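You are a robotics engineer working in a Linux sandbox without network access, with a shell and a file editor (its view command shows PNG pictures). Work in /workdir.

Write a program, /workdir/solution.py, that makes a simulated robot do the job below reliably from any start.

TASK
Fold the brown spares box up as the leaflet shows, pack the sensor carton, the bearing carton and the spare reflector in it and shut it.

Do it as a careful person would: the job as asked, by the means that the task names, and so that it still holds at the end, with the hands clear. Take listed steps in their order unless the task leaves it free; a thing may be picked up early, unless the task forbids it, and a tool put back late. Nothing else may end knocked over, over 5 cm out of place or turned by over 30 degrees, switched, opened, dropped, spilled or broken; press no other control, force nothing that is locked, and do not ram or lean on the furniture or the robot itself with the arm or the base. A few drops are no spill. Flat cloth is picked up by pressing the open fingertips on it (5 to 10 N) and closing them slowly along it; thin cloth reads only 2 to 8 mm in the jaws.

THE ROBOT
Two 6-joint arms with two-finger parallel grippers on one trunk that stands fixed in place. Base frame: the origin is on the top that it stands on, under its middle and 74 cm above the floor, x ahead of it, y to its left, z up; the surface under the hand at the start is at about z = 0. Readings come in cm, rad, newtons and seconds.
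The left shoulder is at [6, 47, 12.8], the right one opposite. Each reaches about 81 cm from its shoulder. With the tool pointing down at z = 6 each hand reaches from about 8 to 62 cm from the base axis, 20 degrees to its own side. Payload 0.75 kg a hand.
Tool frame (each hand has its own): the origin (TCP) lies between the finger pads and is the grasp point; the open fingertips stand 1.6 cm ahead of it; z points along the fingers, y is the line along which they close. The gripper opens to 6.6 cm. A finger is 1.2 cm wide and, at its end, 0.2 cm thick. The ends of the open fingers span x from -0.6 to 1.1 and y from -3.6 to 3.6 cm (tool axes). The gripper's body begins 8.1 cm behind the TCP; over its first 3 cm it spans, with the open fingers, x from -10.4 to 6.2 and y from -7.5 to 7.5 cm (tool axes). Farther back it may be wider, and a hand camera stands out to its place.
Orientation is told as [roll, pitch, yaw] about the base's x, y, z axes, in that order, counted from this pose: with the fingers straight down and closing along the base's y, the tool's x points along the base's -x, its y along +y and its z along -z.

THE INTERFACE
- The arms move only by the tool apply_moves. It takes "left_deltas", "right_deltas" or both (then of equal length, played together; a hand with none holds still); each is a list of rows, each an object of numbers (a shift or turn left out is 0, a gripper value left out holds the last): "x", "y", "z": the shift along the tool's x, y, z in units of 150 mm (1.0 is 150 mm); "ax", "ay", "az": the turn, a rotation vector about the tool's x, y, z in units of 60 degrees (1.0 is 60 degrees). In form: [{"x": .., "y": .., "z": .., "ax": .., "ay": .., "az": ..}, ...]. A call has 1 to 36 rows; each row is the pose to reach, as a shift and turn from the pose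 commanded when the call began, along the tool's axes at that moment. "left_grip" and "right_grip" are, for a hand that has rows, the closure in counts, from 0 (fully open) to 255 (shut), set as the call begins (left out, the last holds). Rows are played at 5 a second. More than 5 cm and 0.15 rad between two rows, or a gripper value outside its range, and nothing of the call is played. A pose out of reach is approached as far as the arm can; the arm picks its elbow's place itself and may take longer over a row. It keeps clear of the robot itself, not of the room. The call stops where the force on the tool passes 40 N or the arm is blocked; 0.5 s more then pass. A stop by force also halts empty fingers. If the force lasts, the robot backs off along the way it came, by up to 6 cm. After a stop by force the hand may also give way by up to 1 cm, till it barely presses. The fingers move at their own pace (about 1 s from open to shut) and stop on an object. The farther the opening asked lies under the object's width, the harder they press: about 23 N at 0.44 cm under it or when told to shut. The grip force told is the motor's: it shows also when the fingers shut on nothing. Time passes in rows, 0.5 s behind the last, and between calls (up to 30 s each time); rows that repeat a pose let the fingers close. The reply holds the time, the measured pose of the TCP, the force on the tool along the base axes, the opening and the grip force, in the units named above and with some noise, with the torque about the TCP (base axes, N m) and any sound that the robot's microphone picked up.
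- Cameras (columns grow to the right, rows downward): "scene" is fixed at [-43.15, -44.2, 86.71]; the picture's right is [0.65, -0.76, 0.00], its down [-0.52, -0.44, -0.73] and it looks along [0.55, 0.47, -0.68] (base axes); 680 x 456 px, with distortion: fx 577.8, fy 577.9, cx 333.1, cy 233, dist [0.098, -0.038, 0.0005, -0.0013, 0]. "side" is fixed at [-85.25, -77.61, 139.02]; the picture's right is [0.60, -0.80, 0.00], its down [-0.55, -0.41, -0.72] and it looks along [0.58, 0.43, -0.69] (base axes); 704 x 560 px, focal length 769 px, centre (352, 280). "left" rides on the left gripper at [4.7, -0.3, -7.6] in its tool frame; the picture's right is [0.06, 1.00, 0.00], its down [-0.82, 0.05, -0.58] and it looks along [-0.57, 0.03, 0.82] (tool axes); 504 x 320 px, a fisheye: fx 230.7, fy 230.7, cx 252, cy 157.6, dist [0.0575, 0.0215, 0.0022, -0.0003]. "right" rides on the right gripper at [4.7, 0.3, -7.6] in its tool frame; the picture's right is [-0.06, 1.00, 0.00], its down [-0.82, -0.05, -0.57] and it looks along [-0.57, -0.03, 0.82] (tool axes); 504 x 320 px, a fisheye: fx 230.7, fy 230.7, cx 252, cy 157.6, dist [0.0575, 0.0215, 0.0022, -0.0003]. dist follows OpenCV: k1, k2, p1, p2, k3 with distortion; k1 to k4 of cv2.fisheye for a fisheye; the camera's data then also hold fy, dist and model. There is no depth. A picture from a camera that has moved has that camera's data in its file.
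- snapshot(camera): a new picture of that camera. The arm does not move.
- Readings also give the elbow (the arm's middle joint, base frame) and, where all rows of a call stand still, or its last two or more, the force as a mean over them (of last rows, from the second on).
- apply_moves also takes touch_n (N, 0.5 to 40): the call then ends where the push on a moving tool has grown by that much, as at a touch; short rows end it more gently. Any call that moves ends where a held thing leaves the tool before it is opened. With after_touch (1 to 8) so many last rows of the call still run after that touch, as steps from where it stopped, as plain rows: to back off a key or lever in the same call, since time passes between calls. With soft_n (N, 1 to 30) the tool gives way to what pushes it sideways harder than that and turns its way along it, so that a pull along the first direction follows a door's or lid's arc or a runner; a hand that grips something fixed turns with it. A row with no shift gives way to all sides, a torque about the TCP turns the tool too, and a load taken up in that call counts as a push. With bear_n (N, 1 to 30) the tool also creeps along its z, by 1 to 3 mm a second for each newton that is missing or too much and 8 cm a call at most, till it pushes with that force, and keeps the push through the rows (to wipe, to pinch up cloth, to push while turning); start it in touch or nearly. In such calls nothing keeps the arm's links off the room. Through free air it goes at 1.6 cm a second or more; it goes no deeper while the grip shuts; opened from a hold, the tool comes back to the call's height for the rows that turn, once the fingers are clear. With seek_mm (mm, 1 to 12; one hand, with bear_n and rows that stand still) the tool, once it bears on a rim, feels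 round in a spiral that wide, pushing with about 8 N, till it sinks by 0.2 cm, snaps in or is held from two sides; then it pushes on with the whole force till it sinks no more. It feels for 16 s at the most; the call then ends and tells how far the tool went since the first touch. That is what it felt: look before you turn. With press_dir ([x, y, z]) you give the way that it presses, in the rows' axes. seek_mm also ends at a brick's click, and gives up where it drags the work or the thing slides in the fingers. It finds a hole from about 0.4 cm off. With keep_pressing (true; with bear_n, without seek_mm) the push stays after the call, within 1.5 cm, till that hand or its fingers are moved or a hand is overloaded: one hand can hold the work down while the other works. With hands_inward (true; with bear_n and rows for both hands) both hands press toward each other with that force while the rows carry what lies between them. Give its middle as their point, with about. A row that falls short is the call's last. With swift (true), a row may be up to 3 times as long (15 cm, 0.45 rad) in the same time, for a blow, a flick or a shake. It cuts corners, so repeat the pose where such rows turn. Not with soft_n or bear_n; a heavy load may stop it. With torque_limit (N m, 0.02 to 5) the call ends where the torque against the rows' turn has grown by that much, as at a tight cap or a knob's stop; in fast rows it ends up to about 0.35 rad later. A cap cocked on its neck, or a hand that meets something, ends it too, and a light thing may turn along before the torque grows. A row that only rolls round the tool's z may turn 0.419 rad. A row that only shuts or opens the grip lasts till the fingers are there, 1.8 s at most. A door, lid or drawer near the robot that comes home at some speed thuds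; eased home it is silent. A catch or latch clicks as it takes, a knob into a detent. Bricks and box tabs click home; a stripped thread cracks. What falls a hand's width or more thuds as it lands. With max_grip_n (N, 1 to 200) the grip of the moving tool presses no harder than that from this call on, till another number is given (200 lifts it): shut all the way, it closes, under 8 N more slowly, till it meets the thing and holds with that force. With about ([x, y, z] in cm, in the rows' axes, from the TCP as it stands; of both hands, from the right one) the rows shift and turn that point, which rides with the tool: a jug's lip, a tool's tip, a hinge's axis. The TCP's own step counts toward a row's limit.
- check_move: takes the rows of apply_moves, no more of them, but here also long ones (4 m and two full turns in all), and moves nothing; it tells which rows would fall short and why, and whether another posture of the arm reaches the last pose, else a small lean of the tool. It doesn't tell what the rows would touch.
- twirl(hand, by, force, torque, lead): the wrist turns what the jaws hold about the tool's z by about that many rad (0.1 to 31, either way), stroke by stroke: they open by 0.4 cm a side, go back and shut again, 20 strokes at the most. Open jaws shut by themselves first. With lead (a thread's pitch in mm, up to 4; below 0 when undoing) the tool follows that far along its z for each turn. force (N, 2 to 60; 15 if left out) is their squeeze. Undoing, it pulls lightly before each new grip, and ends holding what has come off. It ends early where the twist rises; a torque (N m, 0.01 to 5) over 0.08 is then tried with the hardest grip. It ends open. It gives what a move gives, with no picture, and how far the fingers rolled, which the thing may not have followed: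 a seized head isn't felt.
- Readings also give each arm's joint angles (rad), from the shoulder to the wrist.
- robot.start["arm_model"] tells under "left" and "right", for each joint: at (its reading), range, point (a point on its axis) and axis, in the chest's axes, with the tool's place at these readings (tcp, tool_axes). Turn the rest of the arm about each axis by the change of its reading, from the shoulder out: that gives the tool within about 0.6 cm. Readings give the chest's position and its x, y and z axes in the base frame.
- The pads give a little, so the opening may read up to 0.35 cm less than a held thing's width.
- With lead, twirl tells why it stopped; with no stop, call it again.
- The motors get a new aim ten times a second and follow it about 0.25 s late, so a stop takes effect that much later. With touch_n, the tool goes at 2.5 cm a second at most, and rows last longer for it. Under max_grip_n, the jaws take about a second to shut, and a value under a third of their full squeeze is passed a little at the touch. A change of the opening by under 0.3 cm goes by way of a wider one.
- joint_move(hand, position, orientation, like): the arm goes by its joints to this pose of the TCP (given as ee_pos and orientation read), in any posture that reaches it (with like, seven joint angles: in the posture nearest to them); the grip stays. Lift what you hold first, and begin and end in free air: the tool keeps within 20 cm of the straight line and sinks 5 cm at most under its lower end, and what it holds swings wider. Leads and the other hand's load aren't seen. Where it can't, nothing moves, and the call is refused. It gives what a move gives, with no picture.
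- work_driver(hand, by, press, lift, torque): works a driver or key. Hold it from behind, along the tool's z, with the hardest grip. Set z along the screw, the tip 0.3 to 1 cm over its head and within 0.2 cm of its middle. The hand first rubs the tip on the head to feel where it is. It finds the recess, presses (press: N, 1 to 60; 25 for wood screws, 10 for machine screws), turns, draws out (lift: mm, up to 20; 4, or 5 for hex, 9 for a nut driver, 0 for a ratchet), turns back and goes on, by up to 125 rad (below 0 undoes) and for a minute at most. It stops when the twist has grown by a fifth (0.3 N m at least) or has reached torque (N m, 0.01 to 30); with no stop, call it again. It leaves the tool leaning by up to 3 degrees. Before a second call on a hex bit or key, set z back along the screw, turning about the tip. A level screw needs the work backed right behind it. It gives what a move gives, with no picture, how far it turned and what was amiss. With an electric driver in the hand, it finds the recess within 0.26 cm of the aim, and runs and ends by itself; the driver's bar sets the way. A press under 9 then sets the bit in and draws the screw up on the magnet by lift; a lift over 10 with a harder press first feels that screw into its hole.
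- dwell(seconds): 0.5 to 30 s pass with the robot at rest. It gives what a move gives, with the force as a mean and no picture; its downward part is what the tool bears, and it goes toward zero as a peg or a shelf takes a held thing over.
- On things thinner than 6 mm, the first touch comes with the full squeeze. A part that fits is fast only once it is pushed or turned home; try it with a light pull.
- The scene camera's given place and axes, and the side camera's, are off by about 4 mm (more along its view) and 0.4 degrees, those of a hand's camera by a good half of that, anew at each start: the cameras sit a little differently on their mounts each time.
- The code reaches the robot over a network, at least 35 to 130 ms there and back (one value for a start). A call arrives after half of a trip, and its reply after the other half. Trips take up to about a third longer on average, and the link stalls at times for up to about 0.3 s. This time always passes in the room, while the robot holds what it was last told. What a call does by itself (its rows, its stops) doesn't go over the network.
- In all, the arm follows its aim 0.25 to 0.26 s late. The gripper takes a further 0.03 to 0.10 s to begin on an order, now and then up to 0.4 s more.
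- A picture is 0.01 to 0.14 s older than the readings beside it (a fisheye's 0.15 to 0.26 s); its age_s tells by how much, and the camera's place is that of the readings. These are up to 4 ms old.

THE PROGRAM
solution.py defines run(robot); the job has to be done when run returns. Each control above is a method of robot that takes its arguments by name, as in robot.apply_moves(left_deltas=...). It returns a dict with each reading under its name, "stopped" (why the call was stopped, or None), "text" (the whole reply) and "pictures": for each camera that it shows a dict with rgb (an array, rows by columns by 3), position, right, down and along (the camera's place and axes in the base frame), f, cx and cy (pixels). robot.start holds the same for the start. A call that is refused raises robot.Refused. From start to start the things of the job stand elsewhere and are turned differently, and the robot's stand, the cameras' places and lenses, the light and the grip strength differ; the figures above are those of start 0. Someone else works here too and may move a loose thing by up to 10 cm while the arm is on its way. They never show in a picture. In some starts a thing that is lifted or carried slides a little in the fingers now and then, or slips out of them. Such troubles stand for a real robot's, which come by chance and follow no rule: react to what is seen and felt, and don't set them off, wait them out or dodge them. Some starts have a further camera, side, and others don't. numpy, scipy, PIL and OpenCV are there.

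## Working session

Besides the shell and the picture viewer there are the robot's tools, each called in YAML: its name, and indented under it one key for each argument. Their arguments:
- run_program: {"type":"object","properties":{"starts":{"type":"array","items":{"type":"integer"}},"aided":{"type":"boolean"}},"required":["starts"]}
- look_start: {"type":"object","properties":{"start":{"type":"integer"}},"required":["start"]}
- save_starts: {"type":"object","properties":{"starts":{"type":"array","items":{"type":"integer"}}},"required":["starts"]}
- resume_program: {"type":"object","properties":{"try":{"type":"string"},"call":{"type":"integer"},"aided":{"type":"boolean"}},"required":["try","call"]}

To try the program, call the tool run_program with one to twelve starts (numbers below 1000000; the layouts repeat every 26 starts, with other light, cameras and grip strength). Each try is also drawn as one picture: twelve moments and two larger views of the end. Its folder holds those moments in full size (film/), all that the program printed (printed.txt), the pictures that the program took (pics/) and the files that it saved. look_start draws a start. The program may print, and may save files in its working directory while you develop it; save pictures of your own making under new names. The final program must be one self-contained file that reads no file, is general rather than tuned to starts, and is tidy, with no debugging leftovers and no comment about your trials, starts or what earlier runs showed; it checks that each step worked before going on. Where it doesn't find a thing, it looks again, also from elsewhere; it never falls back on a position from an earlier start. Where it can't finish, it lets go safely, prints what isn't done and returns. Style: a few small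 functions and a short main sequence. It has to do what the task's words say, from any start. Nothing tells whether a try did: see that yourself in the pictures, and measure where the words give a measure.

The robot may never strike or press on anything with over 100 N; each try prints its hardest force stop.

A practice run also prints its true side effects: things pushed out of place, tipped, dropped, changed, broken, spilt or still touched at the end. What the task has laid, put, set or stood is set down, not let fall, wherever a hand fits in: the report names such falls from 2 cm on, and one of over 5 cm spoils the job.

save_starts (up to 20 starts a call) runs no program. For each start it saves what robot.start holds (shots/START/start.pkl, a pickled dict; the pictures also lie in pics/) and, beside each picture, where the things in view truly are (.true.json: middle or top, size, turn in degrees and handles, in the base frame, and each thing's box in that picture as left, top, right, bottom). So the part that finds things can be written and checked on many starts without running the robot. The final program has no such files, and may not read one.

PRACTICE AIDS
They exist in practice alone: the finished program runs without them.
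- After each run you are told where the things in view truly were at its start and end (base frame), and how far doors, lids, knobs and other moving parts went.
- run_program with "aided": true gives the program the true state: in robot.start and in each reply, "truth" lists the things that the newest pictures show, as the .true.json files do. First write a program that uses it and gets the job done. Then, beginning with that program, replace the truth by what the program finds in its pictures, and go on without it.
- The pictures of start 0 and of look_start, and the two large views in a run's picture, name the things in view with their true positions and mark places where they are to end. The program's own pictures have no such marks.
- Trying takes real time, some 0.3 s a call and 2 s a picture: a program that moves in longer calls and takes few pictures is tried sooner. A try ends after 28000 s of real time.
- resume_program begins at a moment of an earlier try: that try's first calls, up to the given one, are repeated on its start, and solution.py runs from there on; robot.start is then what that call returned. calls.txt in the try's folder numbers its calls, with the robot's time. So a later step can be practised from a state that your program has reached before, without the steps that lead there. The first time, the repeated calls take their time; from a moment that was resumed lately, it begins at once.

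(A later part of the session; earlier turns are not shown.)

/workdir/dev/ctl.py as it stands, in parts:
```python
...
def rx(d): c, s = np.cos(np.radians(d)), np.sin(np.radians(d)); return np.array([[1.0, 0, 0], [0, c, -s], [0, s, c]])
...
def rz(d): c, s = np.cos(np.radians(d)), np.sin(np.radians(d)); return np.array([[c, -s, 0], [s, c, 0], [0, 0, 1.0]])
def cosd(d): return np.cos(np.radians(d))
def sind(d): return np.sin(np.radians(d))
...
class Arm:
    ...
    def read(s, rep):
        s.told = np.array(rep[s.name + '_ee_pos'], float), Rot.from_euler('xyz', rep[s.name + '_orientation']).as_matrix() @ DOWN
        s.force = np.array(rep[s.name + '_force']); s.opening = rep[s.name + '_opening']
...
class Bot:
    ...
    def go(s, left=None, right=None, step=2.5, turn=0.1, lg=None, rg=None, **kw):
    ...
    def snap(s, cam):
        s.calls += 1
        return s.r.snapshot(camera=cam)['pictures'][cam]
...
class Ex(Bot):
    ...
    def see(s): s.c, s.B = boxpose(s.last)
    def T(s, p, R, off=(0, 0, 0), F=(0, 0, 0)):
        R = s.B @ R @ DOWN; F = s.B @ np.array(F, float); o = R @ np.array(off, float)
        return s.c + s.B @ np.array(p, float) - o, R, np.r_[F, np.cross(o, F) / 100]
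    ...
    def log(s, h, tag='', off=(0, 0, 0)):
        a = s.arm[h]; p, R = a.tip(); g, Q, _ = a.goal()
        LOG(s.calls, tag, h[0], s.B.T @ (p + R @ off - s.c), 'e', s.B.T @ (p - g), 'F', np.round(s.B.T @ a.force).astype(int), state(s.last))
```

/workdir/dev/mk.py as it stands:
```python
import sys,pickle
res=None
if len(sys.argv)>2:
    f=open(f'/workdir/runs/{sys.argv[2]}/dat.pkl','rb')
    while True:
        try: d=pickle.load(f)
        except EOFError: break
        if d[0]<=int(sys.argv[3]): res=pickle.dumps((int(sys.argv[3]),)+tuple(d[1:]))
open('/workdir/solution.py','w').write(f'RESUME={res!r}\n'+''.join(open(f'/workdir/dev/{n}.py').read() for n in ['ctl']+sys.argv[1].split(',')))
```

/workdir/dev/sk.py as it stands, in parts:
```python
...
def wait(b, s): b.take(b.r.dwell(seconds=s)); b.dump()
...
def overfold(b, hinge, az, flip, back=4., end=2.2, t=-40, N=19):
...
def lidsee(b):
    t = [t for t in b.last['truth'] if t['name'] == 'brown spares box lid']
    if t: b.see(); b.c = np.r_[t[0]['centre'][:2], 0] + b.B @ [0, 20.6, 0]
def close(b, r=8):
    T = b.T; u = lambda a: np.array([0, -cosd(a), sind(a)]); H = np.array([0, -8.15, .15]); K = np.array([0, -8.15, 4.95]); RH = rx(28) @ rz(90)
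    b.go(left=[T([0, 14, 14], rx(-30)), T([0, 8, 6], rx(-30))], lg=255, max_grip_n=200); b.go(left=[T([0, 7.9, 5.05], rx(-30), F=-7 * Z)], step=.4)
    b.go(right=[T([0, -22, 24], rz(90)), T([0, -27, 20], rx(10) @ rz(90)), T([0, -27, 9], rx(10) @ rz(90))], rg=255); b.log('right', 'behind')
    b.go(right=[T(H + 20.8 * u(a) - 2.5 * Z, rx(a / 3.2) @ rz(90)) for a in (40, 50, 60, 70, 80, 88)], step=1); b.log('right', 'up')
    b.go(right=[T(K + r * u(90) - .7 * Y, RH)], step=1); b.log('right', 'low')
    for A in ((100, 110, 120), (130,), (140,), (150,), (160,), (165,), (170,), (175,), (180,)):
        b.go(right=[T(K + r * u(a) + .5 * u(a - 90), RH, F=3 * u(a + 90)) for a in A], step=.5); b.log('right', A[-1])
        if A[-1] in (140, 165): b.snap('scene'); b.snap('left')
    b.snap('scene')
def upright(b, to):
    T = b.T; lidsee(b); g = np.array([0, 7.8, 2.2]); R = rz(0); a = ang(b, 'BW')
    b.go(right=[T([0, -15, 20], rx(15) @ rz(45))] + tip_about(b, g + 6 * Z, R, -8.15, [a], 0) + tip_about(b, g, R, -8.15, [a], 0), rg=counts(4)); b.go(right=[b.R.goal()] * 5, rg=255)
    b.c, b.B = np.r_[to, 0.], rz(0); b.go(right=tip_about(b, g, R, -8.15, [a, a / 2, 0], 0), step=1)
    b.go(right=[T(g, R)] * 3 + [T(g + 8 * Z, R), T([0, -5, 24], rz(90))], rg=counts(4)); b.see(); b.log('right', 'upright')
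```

```bash
cd /workdir && cat > lg2 <<'E'
#!/bin/bash
/workdir/lg "$1" 12000 | sed -E 's/S[+-]=8[89] ?//g; s/BE[+-]=8[789] ?//g; s/FW=90 //; s/WT=(79|80) //; s/IW=100 //'
E
chmod +x lg2; ./lg2
```

```text
[ -4.28 -22.13   0.24]
262 4.29 r [ -4.34 -22.12   0.24] e [-0.01 -0.13 -0.07] F [-2 -1 18] box [18.9, -0.5, 4.6] 1 t33 BW=33 W+=84 W-=112 FL=93
268 2.0 r [ -4.56 -22.02   0.38] e [-0.2  -0.02  0.07] F [-8 -1 18] box [18.9, -0.5, 4.6] 1 t33 BW=33 W+=84 W-=150 FL=93
274 rest r [ -7.51 -22.01   7.41] e [ 0.04 -0.01  0.17] F [-1  0 -2] box [19.0, -0.5, 4.5] 1 t33 BW=33 W+=84 W-=89 FL=93
278 upright r [-0.03 -5.09 24.33] e [ 0.07 -0.09  0.33] F [1 3 2] box [20.1, -5.0, 0.2] 0 t0 BW=34 LID=-1 W+=84 W-=89 FL=93
281 behind r [  0.11 -26.9    9.05] e [0.11 0.1  0.05] F [ 1 -1  2] box [20.1, -5.1, 0.2] 0 t0 FW=91 LID=-1 W+=84 W-=89 FL=93
282 up r [ 0.02 -9.03 18.99] e [ 0.02 -0.16  0.55] F [-1 -2  0] box [20.2, -5.0, 0.2] 0 t0 FW=91 BW=85 LID=6 W+=84 W-=89 FL=93
283 low r [-0.14 -8.87 13.29] e [-0.14 -0.02  0.34] F [0 0 1] box [20.2, -5.1, 0.2] 0 t0 FW=91 BW=86 LID=7 W+=84 W-=89 FL=93
284 120 r [ 0.05 -4.67 12.7 ] e [ 0.05 -0.09  0.57] F [-1 -4  1] box [20.2, -5.1, 0.2] 0 t0 BE-=90 FW=91 BW=90 LID=27 W+=84 W-=89 FL=93
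285 130 r [ 0.05 -3.34 11.89] e [0.05 0.05 0.49] F [ 0 -3  1] box [20.2, -5.1, 0.2] 0 t0 BE+=90 BE-=90 BW=90 LID=37 W+=84 W-=89 FL=93
286 140 r [ 0.08 -2.25 10.89] e [0.08 0.09 0.42] F [ 0 -2  2] box [20.2, -5.1, 0.2] 0 t0 BE+=90 BE-=90 BW=90 LID=46 W+=85 W-=89 FL=93
289 150 r [ 0.18 -1.43  9.74] e [0.18 0.04 0.36] F [ 0 -3  2] box [20.2, -5.1, 0.2] 0 t0 FE-=91 BE+=90 BE-=90 BW=90 LID=56 W+=86 W-=89 FL=93
290 160 r [ 0.16 -0.72  8.49] e [0.16 0.08 0.34] F [-1 -2  2] box [20.2, -5.1, 0.2] 0 t0 FE-=91 BW=90 LID=65 W+=87 W-=89 FL=93
291 165 r [ 0.21 -0.35  7.99] e [0.21 0.21 0.48] F [ 0 -1  2] box [20.2, -5.1, 0.2] 0 t0 FE-=91 BW=90 LID=70 W+=87 W-=89 FL=93
294 170 r [ 0.15 -0.22  7.45] e [0.15 0.14 0.62] F [ 1 -4 10] box [20.2, -5.1, 0.2] 0 t0 FE-=91 BW=91 LID=74 W+=87 W-=89 FL=93
295 175 r [ 0.16 -0.21  7.44] e [0.16 0.02 1.29] F [ -2 -11  22] box [20.2, -5.1, 0.1] 0 t0 FE-=91 BW=91 LID=74 W+=87 W-=89 FL=93
296 180 r [ 0.13 -0.13  7.41] e [0.13 0.02 1.96] F [ -5 -19  30] box [20.2, -5.1, 0.1] 0 t0 FE-=91 BE-=114 IW=99 BW=92 LID=73 W+=87 W-=89 FL=94
298 held r [ 0.22 -0.03  7.44] e [0.22 0.12 1.99] F [ -4 -17  27] box [20.3, -5.0, 0.1] 0 t0 FE-=91 BE-=115 FW=91 WT=82 IW=97 BW=92 LID=73 W+=87 W-=89 FL=94
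299 free r [ 0.08 -0.91 12.56] e [0.08 0.09 0.56] F [ 0  0 -2] box [20.3, -5.0, 0.2] 0 t0 FE-=91 FW=91 WT=82 IW=97 BW=80 LID=58 W+=85 W-=89 FL=90
300 free r [ 0.21 -0.87 12.83] e [0.21 0.13 0.83] F [ 0  0 -1] box [20.3, -5.0, 0.2] 0 t0 FE-=91 FW=91 WT=82 IW=97 BW=79 LID=58 W+=85 W-=89 FL=90
```

```bash
cd /workdir; cat > dev/e30.py <<'E'
def main(robot):
    b = Ex(robot); T = b.T; u = lambda a: np.array([0, -cosd(a), sind(a)]); K = np.array([0, -8.15, 4.95]); RH = rx(28) @ rz(90); r = 8
    for a, d in ((162, -1), (168, -1), (173, -1), (176, -.3), (180, 0), (181, .5)):
        b.go(right=[T(K + r * u(a) + .5 * u(a - 90) + d * Y, RH, F=3 * u(a + 90))], step=.3); b.log('right', a)
    b.go(right=[T(K + r * u(180) + .3 * Z + .5 * Y, RH, F=-10 * Z + 3 * Y)], step=.3); b.log('right', 'press')
    wait(b, 8); b.log('right', 'held'); b.snap('scene'); b.snap('left')
    b.go(right=[T([0, 0, 12], RH)], step=.4); b.log('right', 'free'); wait(b, 8); b.log('right', 'free'); b.snap('scene')
E
python dev/mk.py sk,e30 049_start0 291
```

```text
(no output)
```

resume_program:
  try: "049_start0"
  call: 291
  aided: true

```text
start 0: the program ran to its end; ended at 952 s after 5 calls; force stops 1, the hardest at 41 N; side effects: spares box roll is still touched; spares box lid is still touched; picture: runs/050_start0/film.png
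truly, at the start (base frame, cm): brown spares box middle [19.5, -9.6, 0.2], turned -175.0 degrees; sensor carton middle [10.7, 32.7, 1.5], turned -14.0 degrees; brown spares box inside top [19.5, -9.7, 0.3], turned -175.0 degrees; bearing carton middle [8.3, 25.0, 1.4], turned -14.0 degrees; spare reflector middle [5.9, 17.4, 1.3], turned -21.0 degrees; orange wiper middle [35.2, 45.7, 1.9], its own corners [[25.3, 43.6, 2.6], [26.5, 51.3, 0.1], [45.1, 55.6, 0.1], [32.3, 41.2, 1.0]], 28% lying open; brown spares box lid flap middle [22.2, -39.7, 0.2], turned to 0.0 degrees (shut 90.0, open 0.0); brown spares box left lid wing middle [31.4, -29.5, 0.2], turned to 0.0 degrees (shut 90.0, open 0.0); blue t-shirt middle [57.2, 47.6, 4.6], its own corners (two of the hem, then the upper outer ends) [[47.3, 51.9, 0.2], [50.5, 50.0, 0.1], [47.5, 43.6, 3.1], [47.5, 45.1, 0.4]], the middle of its top edge [63.0, 45.4, 7.9], 13% lying open; brown spares box lid middle [21.3, -30.1, 0.2], turned to 0.0 degrees (shut 90.0, open 0.0); brown spares box left back ear middle [31.4, -19.0, 0.2], turned to 0.0 degrees (shut 90.0, open 0.0); brown spares box right lid wing middle [11.4, -31.3, 0.2], turned to 0.0 degrees (shut 90.0, open 0.0); brown spares box back wall middle [20.4, -20.1, 0.2], turned to -0.0 degrees (shut 90.0, open 0.0); spares tray middle [8.3, 25.0, 0.7], turned -17.0 degrees; brown spares box left side middle [30.5, -8.6, 0.2], turned to 0.0 degrees (shut 90.0, open 0.0); leaflet middle [48.7, -5.2, 13.3], turned -106.0 degrees
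truly, at the end (base frame, cm): brown spares box middle [20.4, -4.8, 0.2], turned -179.0 degrees; sensor carton middle [10.7, 32.7, 1.5], turned -14.0 degrees; brown spares box inside top [20.4, -5.0, 0.3], turned -179.0 degrees; bearing carton middle [8.3, 25.0, 1.4], turned -14.0 degrees; spare reflector middle [5.9, 17.4, 1.3], turned -21.0 degrees; brown spares box wall top middle [20.3, 2.9, 5.0], turned to 78.8 degrees (shut 90.0, open 0.0); brown spares box lid middle [20.4, -5.5, 7.0], turned to 73.0 degrees (shut 90.0, open 0.0); brown spares box lid flap middle [20.3, 2.2, 7.2], turned to 94.0 degrees (shut 90.0, open 0.0); brown spares box front wall middle [20.3, 3.3, 2.6], turned to 90.6 degrees (shut 90.0, open 0.0); brown spares box inner wall middle [20.3, 2.6, 2.7], turned to 100.2 degrees (shut 90.0, open 0.0); brown spares box back wall middle [20.5, -12.9, 2.6], turned to 91.2 degrees (shut 90.0, open 0.0); brown spares box right lid wing middle [12.1, -4.8, 5.3], turned to 88.6 degrees (shut 90.0, open 0.0); brown spares box left lid wing middle [28.7, -4.6, 5.4], turned to 87.1 degrees (shut 90.0, open 0.0); brown spares box right back ear middle [14.4, -12.0, 2.6], turned to 106.9 degrees (shut 90.0, open 0.0); brown spares box left back ear middle [26.6, -11.8, 2.6], turned to 106.9 degrees (shut 90.0, open 0.0); brown spares box right side middle [11.7, -5.0, 2.6], turned to 88.7 degrees (shut 90.0, open 0.0)
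truly, parts that move: brown spares box lid flap turns from 90 (shut) to 0 (open) degrees: 0 at the start, 0 to 94.5 on the way, 94 at the end; brown spares box left lid wing turns from 90 (shut) to 0 (open) degrees: 0 at the start, 0 to 87.1 on the way, 87.1 at the end; brown spares box lid turns from 90 (shut) to 0 (open) degrees: 0 at the start, -0.9 to 73.7 on the way, 73 at the end; brown spares box left back ear turns from 90 (shut) to 0 (open) degrees: 0 at the start, 0 to 118.4 on the way, 106.9 at the end; brown spares box right lid wing turns from 90 (shut) to 0 (open) degrees: 0 at the start, 0 to 150.3 on the way, 88.6 at the end; brown spares box back wall turns from 90 (shut) to 0 (open) degrees: -0 at the start, -0 to 91.6 on the way, 91.2 at the end; brown spares box left side turns from 90 (shut) to 0 (open) degrees: 0 at the start, 0 to 88.7 on the way, 88.7 at the end; brown spares box right back ear turns from 90 (shut) to 0 (open) degrees: 86.9 at the start, 86.9 to 118.4 on the way, 106.9 at the end
```

```bash
cd /workdir && ./lg2
```

```text
292 162 r [-0.2  -1.74  8.05] e [-0.2  -0.05  0.15] F [0 2 1] box [20.2, -5.1, 0.2] 0 t0 FE+=91 BW=88 LID=68 W+=87 W-=89 FL=93
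293 168 r [-0.03 -1.57  7.23] e [-0.03 -0.14  0.13] F [-1  0  3] box [20.2, -5.1, 0.2] 0 t0 FE+=91 BE+=90 BE-=90 BW=90 LID=72 W+=87 W-=89 FL=93
294 173 r [ 0.03 -1.53  7.04] e [ 0.03 -0.26  0.62] F [-1 -7 13] box [20.2, -5.1, 0.2] 0 t0 FE+=91 BE+=90 BE-=90 BW=91 LID=74 W+=87 W-=89 FL=93
295 176 r [ 0.18 -1.31  7.05] e [ 0.18 -0.8   1.05] F [ -6 -28  24] box [20.3, -5.0, 0.1] 1 t0 FE+=91 BE+=118 BE-=118 FW=91 BW=92 LID=72 W+=87 W-=89 FL=94
  !! ['stopped in row 3 (right hand): the force on the tool passed its limit at 41 N (the readings are from after the stop); the commanded pose is now the measured one']
```

```bash
cd /workdir && cat > dev/e30.py <<'E'
def main(robot):
    b = Ex(robot); T = b.T; u = lambda a: np.array([0, -cosd(a), sind(a)]); K = np.array([0, -8.15, 4.95]); RH = rx(28) @ rz(90); r = 8
    b.go(left=[T([0, 8.6, 7.2], rx(-30)), T([0, 6.9, 7.2], rx(-30))], step=.4); b.log('left', 'push')
    for a in (170, 174):
        b.go(right=[T(K + r * u(a) + .5 * u(a - 90), RH, F=3 * u(a + 90))], step=.3); b.log('right', a)
    b.go(left=[T([0, 10, 8], rx(-30))], step=.4); b.log('left', 'off')
    for a in (178, 181):
        b.go(right=[T(K + r * u(a) + .5 * u(a - 90), RH, F=3 * u(a + 90))], step=.3); b.log('right', a)
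    b.go(right=[T(K + r * u(180) + .3 * Z, RH, F=-10 * Z)], step=.3); b.log('right', 'press')
    wait(b, 8); b.log('right', 'held'); b.snap('scene'); b.snap('left')
    b.go(right=[T([0, 0, 12], RH)], step=.4); b.log('right', 'free'); wait(b, 8); b.log('right', 'free'); b.snap('scene')
E
python dev/mk.py sk,e30 049_start0 291
```

```text
(no output)
```

resume_program:
  try: "049_start0"
  call: 291
  aided: true

```text
start 0: the program ran to its end; ended at 977 s after 13 calls; force stops 0; side effects: none; picture: runs/051_start0/film.png
truly, at the start (base frame, cm): brown spares box middle [19.5, -9.6, 0.2], turned -175.0 degrees; sensor carton middle [10.7, 32.7, 1.5], turned -14.0 degrees; brown spares box inside top [19.5, -9.7, 0.3], turned -175.0 degrees; bearing carton middle [8.3, 25.0, 1.4], turned -14.0 degrees; spare reflector middle [5.9, 17.4, 1.3], turned -21.0 degrees; orange wiper middle [35.2, 45.7, 1.9], its own corners [[25.3, 43.6, 2.6], [26.5, 51.3, 0.1], [45.1, 55.6, 0.1], [32.3, 41.2, 1.0]], 28% lying open; brown spares box lid flap middle [22.2, -39.7, 0.2], turned to 0.0 degrees (shut 90.0, open 0.0); brown spares box left lid wing middle [31.4, -29.5, 0.2], turned to 0.0 degrees (shut 90.0, open 0.0); blue t-shirt middle [57.2, 47.6, 4.6], its own corners (two of the hem, then the upper outer ends) [[47.3, 51.9, 0.2], [50.5, 50.0, 0.1], [47.5, 43.6, 3.1], [47.5, 45.1, 0.4]], the middle of its top edge [63.0, 45.4, 7.9], 13% lying open; brown spares box lid middle [21.3, -30.1, 0.2], turned to 0.0 degrees (shut 90.0, open 0.0); brown spares box left back ear middle [31.4, -19.0, 0.2], turned to 0.0 degrees (shut 90.0, open 0.0); brown spares box right lid wing middle [11.4, -31.3, 0.2], turned to 0.0 degrees (shut 90.0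, open 0.0); brown spares box back wall middle [20.4, -20.1, 0.2], turned to -0.0 degrees (shut 90.0, open 0.0); spares tray middle [8.3, 25.0, 0.7], turned -17.0 degrees; brown spares box left side middle [30.5, -8.6, 0.2], turned to 0.0 degrees (shut 90.0, open 0.0); leaflet middle [48.7, -5.2, 13.3], turned -106.0 degrees
truly, at the end (base frame, cm): brown spares box middle [20.0, -5.1, 0.2], turned -179.0 degrees; sensor carton middle [10.7, 32.7, 1.5], turned -14.0 degrees; bearing carton middle [8.3, 25.0, 1.4], turned -14.0 degrees; spare reflector middle [5.9, 17.4, 1.3], turned -21.0 degrees; brown spares box lid middle [20.0, -7.4, 9.1], turned to 64.1 degrees (shut 90.0, open 0.0); brown spares box wall top middle [19.9, 2.8, 5.0], turned to 78.8 degrees (shut 90.0, open 0.0); brown spares box lid flap middle [19.9, 0.0, 11.6], turned to 92.7 degrees (shut 90.0, open 0.0); brown spares box front wall middle [19.9, 3.1, 2.6], turned to 89.5 degrees (shut 90.0, open 0.0); brown spares box inner wall middle [19.9, 2.4, 2.7], turned to 100.2 degrees (shut 90.0, open 0.0); brown spares box left lid wing middle [28.3, -6.1, 7.7], turned to 87.3 degrees (shut 90.0, open 0.0); brown spares box right lid wing middle [11.7, -6.2, 7.7], turned to 88.6 degrees (shut 90.0, open 0.0); brown spares box back wall middle [20.0, -13.5, 2.6], turned to 82.8 degrees (shut 90.0, open 0.0); brown spares box left side middle [28.6, -5.0, 2.6], turned to 89.4 degrees (shut 90.0, open 0.0); brown spares box right side middle [11.3, -5.1, 2.6], turned to 89.5 degrees (shut 90.0, open 0.0); brown spares box right back ear middle [14.1, -13.0, 2.6], turned to 89.1 degrees (shut 90.0, open 0.0); spares tray middle [8.3, 25.0, 0.7], turned -17.0 degrees
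truly, parts that move: brown spares box lid flap turns from 90 (shut) to 0 (open) degrees: 0 at the start, 0 to 99.1 on the way, 92.7 at the end; brown spares box left lid wing turns from 90 (shut) to 0 (open) degrees: 0 at the start, 0 to 87.8 on the way, 87.3 at the end; brown spares box lid turns from 90 (shut) to 0 (open) degrees: 0 at the start, 0 to 92 on the way, 64.1 at the end; brown spares box left back ear turns from 90 (shut) to 0 (open) degrees: 0 at the start, 0 to 0 on the way, 0 at the end; brown spares box right lid wing turns from 90 (shut) to 0 (open) degrees: 0 at the start, 0 to 88.6 on the way, 88.6 at the end; brown spares box back wall turns from 90 (shut) to 0 (open) degrees: -0 at the start, -0 to 90.5 on the way, 82.8 at the end; brown spares box left side turns from 90 (shut) to 0 (open) degrees: 0 at the start, 0 to 89.5 on the way, 89.4 at the end; brown spares box wall top turns from 90 (shut) to 0 (open) degrees: 78.7 at the start, 78.7 to 78.8 on the way, 78.8 at the end
```

```bash
cd /workdir && ./lg2
```

```text
292 push l [-0.23  7.03  6.82] e [-0.23  0.13 -0.38] F [0 4 0] box [20.2, -5.0, 0.2] 0 t0 FE-=90 BW=90 LID=70 W+=87 W-=89 FL=99
293 170 r [-0.04 -0.24  7.15] e [-0.04  0.12  0.32] F [-1  1  3] box [20.2, -5.1, 0.2] 0 t0 FE-=90 BW=90 LID=76 W+=87 W-=89 FL=97
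294 174 r [-0.01 -0.28  6.57] e [-0.01 -0.03  0.28] F [0 0 3] box [20.2, -5.1, 0.1] 0 t0 FE-=90 BE-=90 BW=90 LID=81 W+=87 W-=89 FL=96
295 off l [-0.46 10.13  7.74] e [-0.46  0.13 -0.26] F [-1 -2 -1] box [20.1, -5.4, 0.2] 0 t0 FE-=90 BE-=90 BW=90 LID=83 W+=87 W-=89 FL=95
296 178 r [-0.02 -0.28  5.83] e [-0.02 -0.11  0.1 ] F [0 0 3] box [20.2, -5.3, 0.2] 0 t0 FE-=90 BE-=90 BW=90 LID=86 W+=88 W-=89 FL=93
297 181 r [-0.02 -0.24  5.41] e [-0.02 -0.1   0.1 ] F [-1  0  3] box [20.2, -5.3, 0.2] 0 t0 FE-=90 BE-=90 BW=90 LID=89 W+=88 W-=89 FL=93
298 press r [-0.15 -0.45  4.93] e [-0.15 -0.3  -0.32] F [-1  0 13] box [20.1, -5.6, 0.2] 0 t0 FE-=90 BE-=90 BW=90 LID=92 W+=88 W-=89 FL=93
299 held r [-0.15 -0.45  4.94] e [-0.15 -0.3  -0.31] F [ 1  0 14] box [20.1, -5.6, 0.2] 0 t0 S+=90 S-=90 FE-=90 BE-=90 BW=90 LID=92 W+=88 W-=89 FL=93
302 free r [-0.03 -0.03 12.43] e [-0.03 -0.03  0.43] F [ 1  0 -2] box [20.0, -5.1, 0.2] 1 t0 S-=90 BW=83 LID=64 W+=87 W-=89
303 free r [-0.02  0.05 12.76] e [-0.02  0.05  0.76] F [ 0  1 -1] box [20.0, -5.1, 0.2] 1 t0 S-=90 BW=83 LID=64 W+=87 W-=89
```

```bash
cd /workdir; python - <<'E'
s=open('dev/sk.py').read()
a=s.index('def close('); z=s.index('def upright(')
s=s[:a]+'''def close(b, r=8):
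    T = b.T; u = lambda a: np.array([0, -cosd(a), sind(a)]); H = np.array([0, -8.15, .15]); K = np.array([0, -8.15, 4.95]); RH = rx(28) @ rz(90); LH = rx(-30)
    def on(a): return T(K + r * u(a) + .5 * u(a - 90), RH, F=3 * u(a + 90))
    b.go(left=[T([0, 14, 14], LH), T([0, 8, 6], LH)], lg=255, max_grip_n=200); b.go(left=[T([0, 7.9, 5.05], LH, F=-7 * Z)], step=.4)
    b.go(right=[T([0, -22, 24], rz(90)), T([0, -27, 20], rx(10) @ rz(90)), T([0, -27, 9], rx(10) @ rz(90))], rg=255)
    b.go(right=[T(H + 20.8 * u(a) - 2.5 * Z, rx(a / 3.2) @ rz(90)) for a in (40, 50, 60, 70, 80, 88)] + [T(K + r * u(90) - .7 * Y, RH)], step=1); b.log('right', 'low')
    b.go(right=[on(a) for a in (100, 110, 120, 130, 140)], step=.5); b.log('right', 140)
    b.go(left=[T([0, 11, 8], LH)], step=1)
    b.go(right=[on(a) for a in (150, 160, 164)], step=.5); b.log('right', 164)
    for y in (8.5, 7.6, 6.8):
        b.go(left=[T([0, y, 7.2], LH)], step=.4); b.log('left', 'push')
    for a in (170, 174):
        b.go(right=[on(a)], step=.3); b.log('right', a)
    b.go(left=[T([0, 10, 8], LH)], step=.4); b.log('left', 'off')
    for a in (178, 181):
        b.go(right=[on(a)], step=.3); b.log('right', a)
    b.go(right=[T(K + r * u(180) + .3 * Z, RH, F=-8 * Z)], step=.3); b.log('right', 'press')
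    wait(b, 8); b.log('right', 'held'); b.snap('scene'); b.snap('left')
    b.go(right=[T([0, 0, 12], RH)], step=.4); b.log('right', 'free'); wait(b, 8); b.log('right', 'free'); wait(b, 25); b.log('right', 'free'); b.snap('scene')
'''+s[z:]
open('dev/sk.py','w').write(s)
E
cat > dev/e29.py <<'E'
def main(robot):
    b = Ex(robot); T = b.T
    lidsee(b); overfold(b, [8.25, -22], 0, 1, end=2.45)
    lidsee(b); overfold(b, [-8.25, -22], 180, -1, end=2.45)
    if b.last['truth'][0]['tilt'] > 20: upright(b, [20, -5])
    b.see(); close(b)
E
python dev/mk.py sk,e29 046_start0 243
```

```text
(no output)
```

resume_program:
  try: "046_start0"
  call: 243
  aided: true

```text
start 0: the program ran to its end; ended at 984 s after 57 calls; force stops 1, the hardest at 44 N; side effects: none; picture: runs/052_start0/film.png
truly, at the start (base frame, cm): brown spares box middle [19.5, -9.6, 0.2], turned -175.0 degrees; sensor carton middle [10.7, 32.7, 1.5], turned -14.0 degrees; brown spares box inside top [19.5, -9.7, 0.3], turned -175.0 degrees; bearing carton middle [8.3, 25.0, 1.4], turned -14.0 degrees; spare reflector middle [5.9, 17.4, 1.3], turned -21.0 degrees; orange wiper middle [35.2, 45.7, 1.9], its own corners [[25.3, 43.6, 2.6], [26.5, 51.3, 0.1], [45.1, 55.6, 0.1], [32.3, 41.2, 1.0]], 28% lying open; brown spares box lid flap middle [22.2, -39.7, 0.2], turned to 0.0 degrees (shut 90.0, open 0.0); brown spares box left lid wing middle [31.4, -29.5, 0.2], turned to 0.0 degrees (shut 90.0, open 0.0); blue t-shirt middle [57.2, 47.6, 4.6], its own corners (two of the hem, then the upper outer ends) [[47.3, 51.9, 0.2], [50.5, 50.0, 0.1], [47.5, 43.6, 3.1], [47.5, 45.1, 0.4]], the middle of its top edge [63.0, 45.4, 7.9], 13% lying open; brown spares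 box lid middle [21.3, -30.1, 0.2], turned to 0.0 degrees (shut 90.0, open 0.0); brown spares box left back ear middle [31.4, -19.0, 0.2], turned to 0.0 degrees (shut 90.0, open 0.0); brown spares box right lid wing middle [11.4, -31.3, 0.2], turned to 0.0 degrees (shut 90.0, open 0.0); brown spares box back wall middle [20.4, -20.1, 0.2], turned to -0.0 degrees (shut 90.0, open 0.0); spares tray middle [8.3, 25.0, 0.7], turned -17.0 degrees; brown spares box left side middle [30.5, -8.6, 0.2], turned to 0.0 degrees (shut 90.0, open 0.0); leaflet middle [48.7, -5.2, 13.3], turned -106.0 degrees
truly, at the end (base frame, cm): brown spares box middle [19.9, -5.3, 0.2], turned -180.0 degrees; sensor carton middle [10.7, 32.7, 1.5], turned -14.0 degrees; brown spares box inside top [19.9, -5.5, 0.3], turned -180.0 degrees; bearing carton middle [8.3, 25.0, 1.4], turned -14.0 degrees; spare reflector middle [5.9, 17.4, 1.3], turned -21.0 degrees; brown spares box wall top middle [19.9, 2.5, 5.0], turned to 78.8 degrees (shut 90.0, open 0.0); brown spares box front wall middle [19.9, 2.9, 2.6], turned to 89.5 degrees (shut 90.0, open 0.0); brown spares box inner wall middle [19.9, 2.2, 2.7], turned to 100.2 degrees (shut 90.0, open 0.0); brown spares box lid flap middle [19.9, 1.7, 2.3], turned to 85.5 degrees (shut 90.0, open 0.0); brown spares box lid middle [19.9, -6.0, 4.6], turned to 94.3 degrees (shut 90.0, open 0.0); brown spares box left lid wing middle [28.1, -5.7, 2.8], turned to 87.8 degrees (shut 90.0, open 0.0); brown spares box back wall middle [19.9, -13.5, 2.6], turned to 88.1 degrees (shut 90.0, open 0.0); brown spares box right lid wing middle [11.6, -5.8, 2.8], turned to 87.8 degrees (shut 90.0, open 0.0); brown spares box left side middle [28.5, -5.3,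 2.6], turned to 89.6 degrees (shut 90.0, open 0.0); brown spares box right side middle [11.2, -5.3, 2.6], turned to 89.6 degrees (shut 90.0, open 0.0); brown spares box left back ear middle [25.9, -13.1, 2.6], turned to 89.5 degrees (shut 90.0, open 0.0)
truly, parts that move: brown spares box lid flap turns from 90 (shut) to 0 (open) degrees: 0 at the start, 0 to 129.4 on the way, 85.5 at the end; brown spares box left lid wing turns from 90 (shut) to 0 (open) degrees: 0 at the start, 0 to 143.4 on the way, 87.8 at the end; brown spares box lid turns from 90 (shut) to 0 (open) degrees: 0 at the start, -0.9 to 94.3 on the way, 94.3 at the end; brown spares box left back ear turns from 90 (shut) to 0 (open) degrees: 0 at the start, 0 to 90.1 on the way, 89.5 at the end; brown spares box right lid wing turns from 90 (shut) to 0 (open) degrees: 0 at the start, 0 to 148.5 on the way, 87.8 at the end; brown spares box back wall turns from 90 (shut) to 0 (open) degrees: -0 at the start, -0 to 90.5 on the way, 88.1 at the end; brown spares box left side turns from 90 (shut) to 0 (open) degrees: 0 at the start, 0 to 89.6 on the way, 89.6 at the end; brown spares box right back ear turns from 90 (shut) to 0 (open) degrees: 87.1 at the start, 87 to 90.1 on the way, 89.5 at the end
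```

```bash
cd /workdir && ./lg2
```

```text
[  4.25 -22.02   0.19]
246 4.26 r [  4.13 -22.01   0.2 ] e [-0.21 -0.   -0.07] F [ 1  2 20] box [19.3, -1.4, 4.8] 2 t35 BW=34 W+=110 W-=73 FL=76
252 2.26 r [  4.07 -22.07   0.22] e [-0.25 -0.06 -0.03] F [ 5  6 17] box [19.3, -1.4, 4.8] 2 t35 BW=34 W+=143 W-=73 FL=76
258 rest r [  7.76 -21.82   7.58] e [0.21 0.18 0.39] F [ 0  0 -2] box [19.3, -1.5, 4.8] 2 t34 BW=35 W+=84 W-=73 FL=76
[ -4.26 -22.15   0.24]
261 4.29 r [ -4.3  -22.08   0.26] e [ 0.03 -0.1  -0.05] F [-2  0 16] box [19.2, -1.5, 4.8] 2 t35 BW=35 W+=84 W-=112 FL=76
267 2.12 r [ -4.48 -21.97   0.38] e [-0.09  0.02  0.04] F [-6  0 20] box [19.2, -1.5, 4.8] 2 t35 BW=35 W+=84 W-=148 FL=76
273 rest r [ -7.4  -22.02   7.42] e [ 0.15 -0.02  0.18] F [-1  0 -1] box [19.3, -1.6, 4.8] 2 t34 BW=34 W+=84 W-=84 FL=76
277 upright r [-0.09 -5.17 24.4 ] e [ 0.11 -0.17  0.4 ] F [1 3 2] box [20.2, -5.0, 0.2] 0 t0 BW=36 LID=-1 W+=84 W-=84 FL=76
281 low r [-0.12 -8.92 13.31] e [-0.12 -0.07  0.36] F [-1  1  1] box [20.2, -5.0, 0.2] 0 t0 BW=86 LID=6 W+=84 W-=84 FL=76
282 140 r [ 0.14 -2.5  10.94] e [ 0.14 -0.16  0.47] F [ 0 -4  1] box [20.2, -5.0, 0.2] 0 t0 BE+=90 BE-=90 BW=90 LID=45 W+=84 W-=84 FL=76
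284 164 r [ 0.08 -0.58  7.95] e [0.08 0.01 0.31] F [-1 -1  2] box [20.2, -4.7, 0.2] 0 t0 BE-=90 BW=90 LID=68 W+=87 W-=87 FL=76
285 push l [-0.11  8.68  6.92] e [-0.11  0.18 -0.28] F [-1  3  0] box [20.2, -4.7, 0.2] 0 t0 BE-=90 BW=90 LID=69 W+=87 W-=87 FL=80
286 push l [-0.1   7.95  6.87] e [-0.1   0.35 -0.33] F [-1  3 -1] box [20.1, -4.7, 0.2] 0 t0 BE-=90 BW=90 LID=69 W+=87 W-=87 FL=89
287 push l [-0.24  7.21  6.81] e [-0.24  0.41 -0.39] F [0 4 0] box [20.1, -4.7, 0.2] 0 t0 BE-=90 BW=90 LID=69 W+=87 W-=87 FL=101
288 170 r [ 0.09 -0.33  7.3 ] e [0.09 0.03 0.46] F [-1  0  4] box [20.2, -4.7, 0.2] 0 t0 BE-=90 BW=90 LID=75 W+=87 W-=87 FL=100
289 174 r [ 0.03 -0.4   6.5 ] e [ 0.03 -0.15  0.22] F [1 0 4] box [20.1, -4.8, 0.2] 0 t0 BE-=90 BW=89 LID=82 W+=87 W-=87 FL=94
290 off l [-0.48 10.25  7.73] e [-0.48  0.25 -0.27] F [ 0 -3 -1] box [20.1, -4.8, 0.2] 0 t0 BW=88 LID=83 W+=87 W-=87 FL=93
291 178 r [ 0.03 -0.35  5.92] e [ 0.03 -0.18  0.19] F [0 0 4] box [20.1, -4.8, 0.2] 0 t0 BW=88 LID=87 W+=87 W-=87 FL=91
292 181 r [ 0.04 -0.31  5.56] e [ 0.04 -0.17  0.25] F [1 0 4] box [20.1, -4.8, 0.2] 0 t0 BE-=90 BW=88 LID=90 W+=88 W-=88 FL=90
293 press r [-0.04 -0.39  4.99] e [-0.04 -0.24 -0.26] F [ 1  0 10] box [20.1, -5.0, 0.2] 0 t0 S+=90 S-=90 BE-=90 BW=89 LID=94 W+=88 W-=88 FL=86
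294 held r [-0.05 -0.44  4.98] e [-0.05 -0.29 -0.27] F [1 2 9] box [20.1, -5.0, 0.2] 0 t0 S+=90 S-=90 BE-=90 BW=88 LID=94 W+=88 W-=88 FL=86
297 free r [ 0.05 -0.06 12.7 ] e [ 0.05 -0.06  0.7 ] F [ 0  1 -2] box [19.9, -5.3, 0.2] 0 t0 S+=90 S-=90 BE+=90 BW=88 LID=94 W+=88 W-=88 FL=86
298 free r [ 0.06  0.07 12.94] e [0.06 0.07 0.94] F [2 1 0] box [19.9, -5.3, 0.2] 0 t0 S+=90 S-=90 BE+=90 BW=88 LID=94 W+=88 W-=88 FL=86
299 free r [ 0.08  0.17 13.3 ] e [0.08 0.17 1.3 ] F [0 0 0] box [19.9, -5.3, 0.2] 0 t0 S+=90 S-=90 BE+=90 BW=88 LID=94 W+=88 W-=88 FL=86
```

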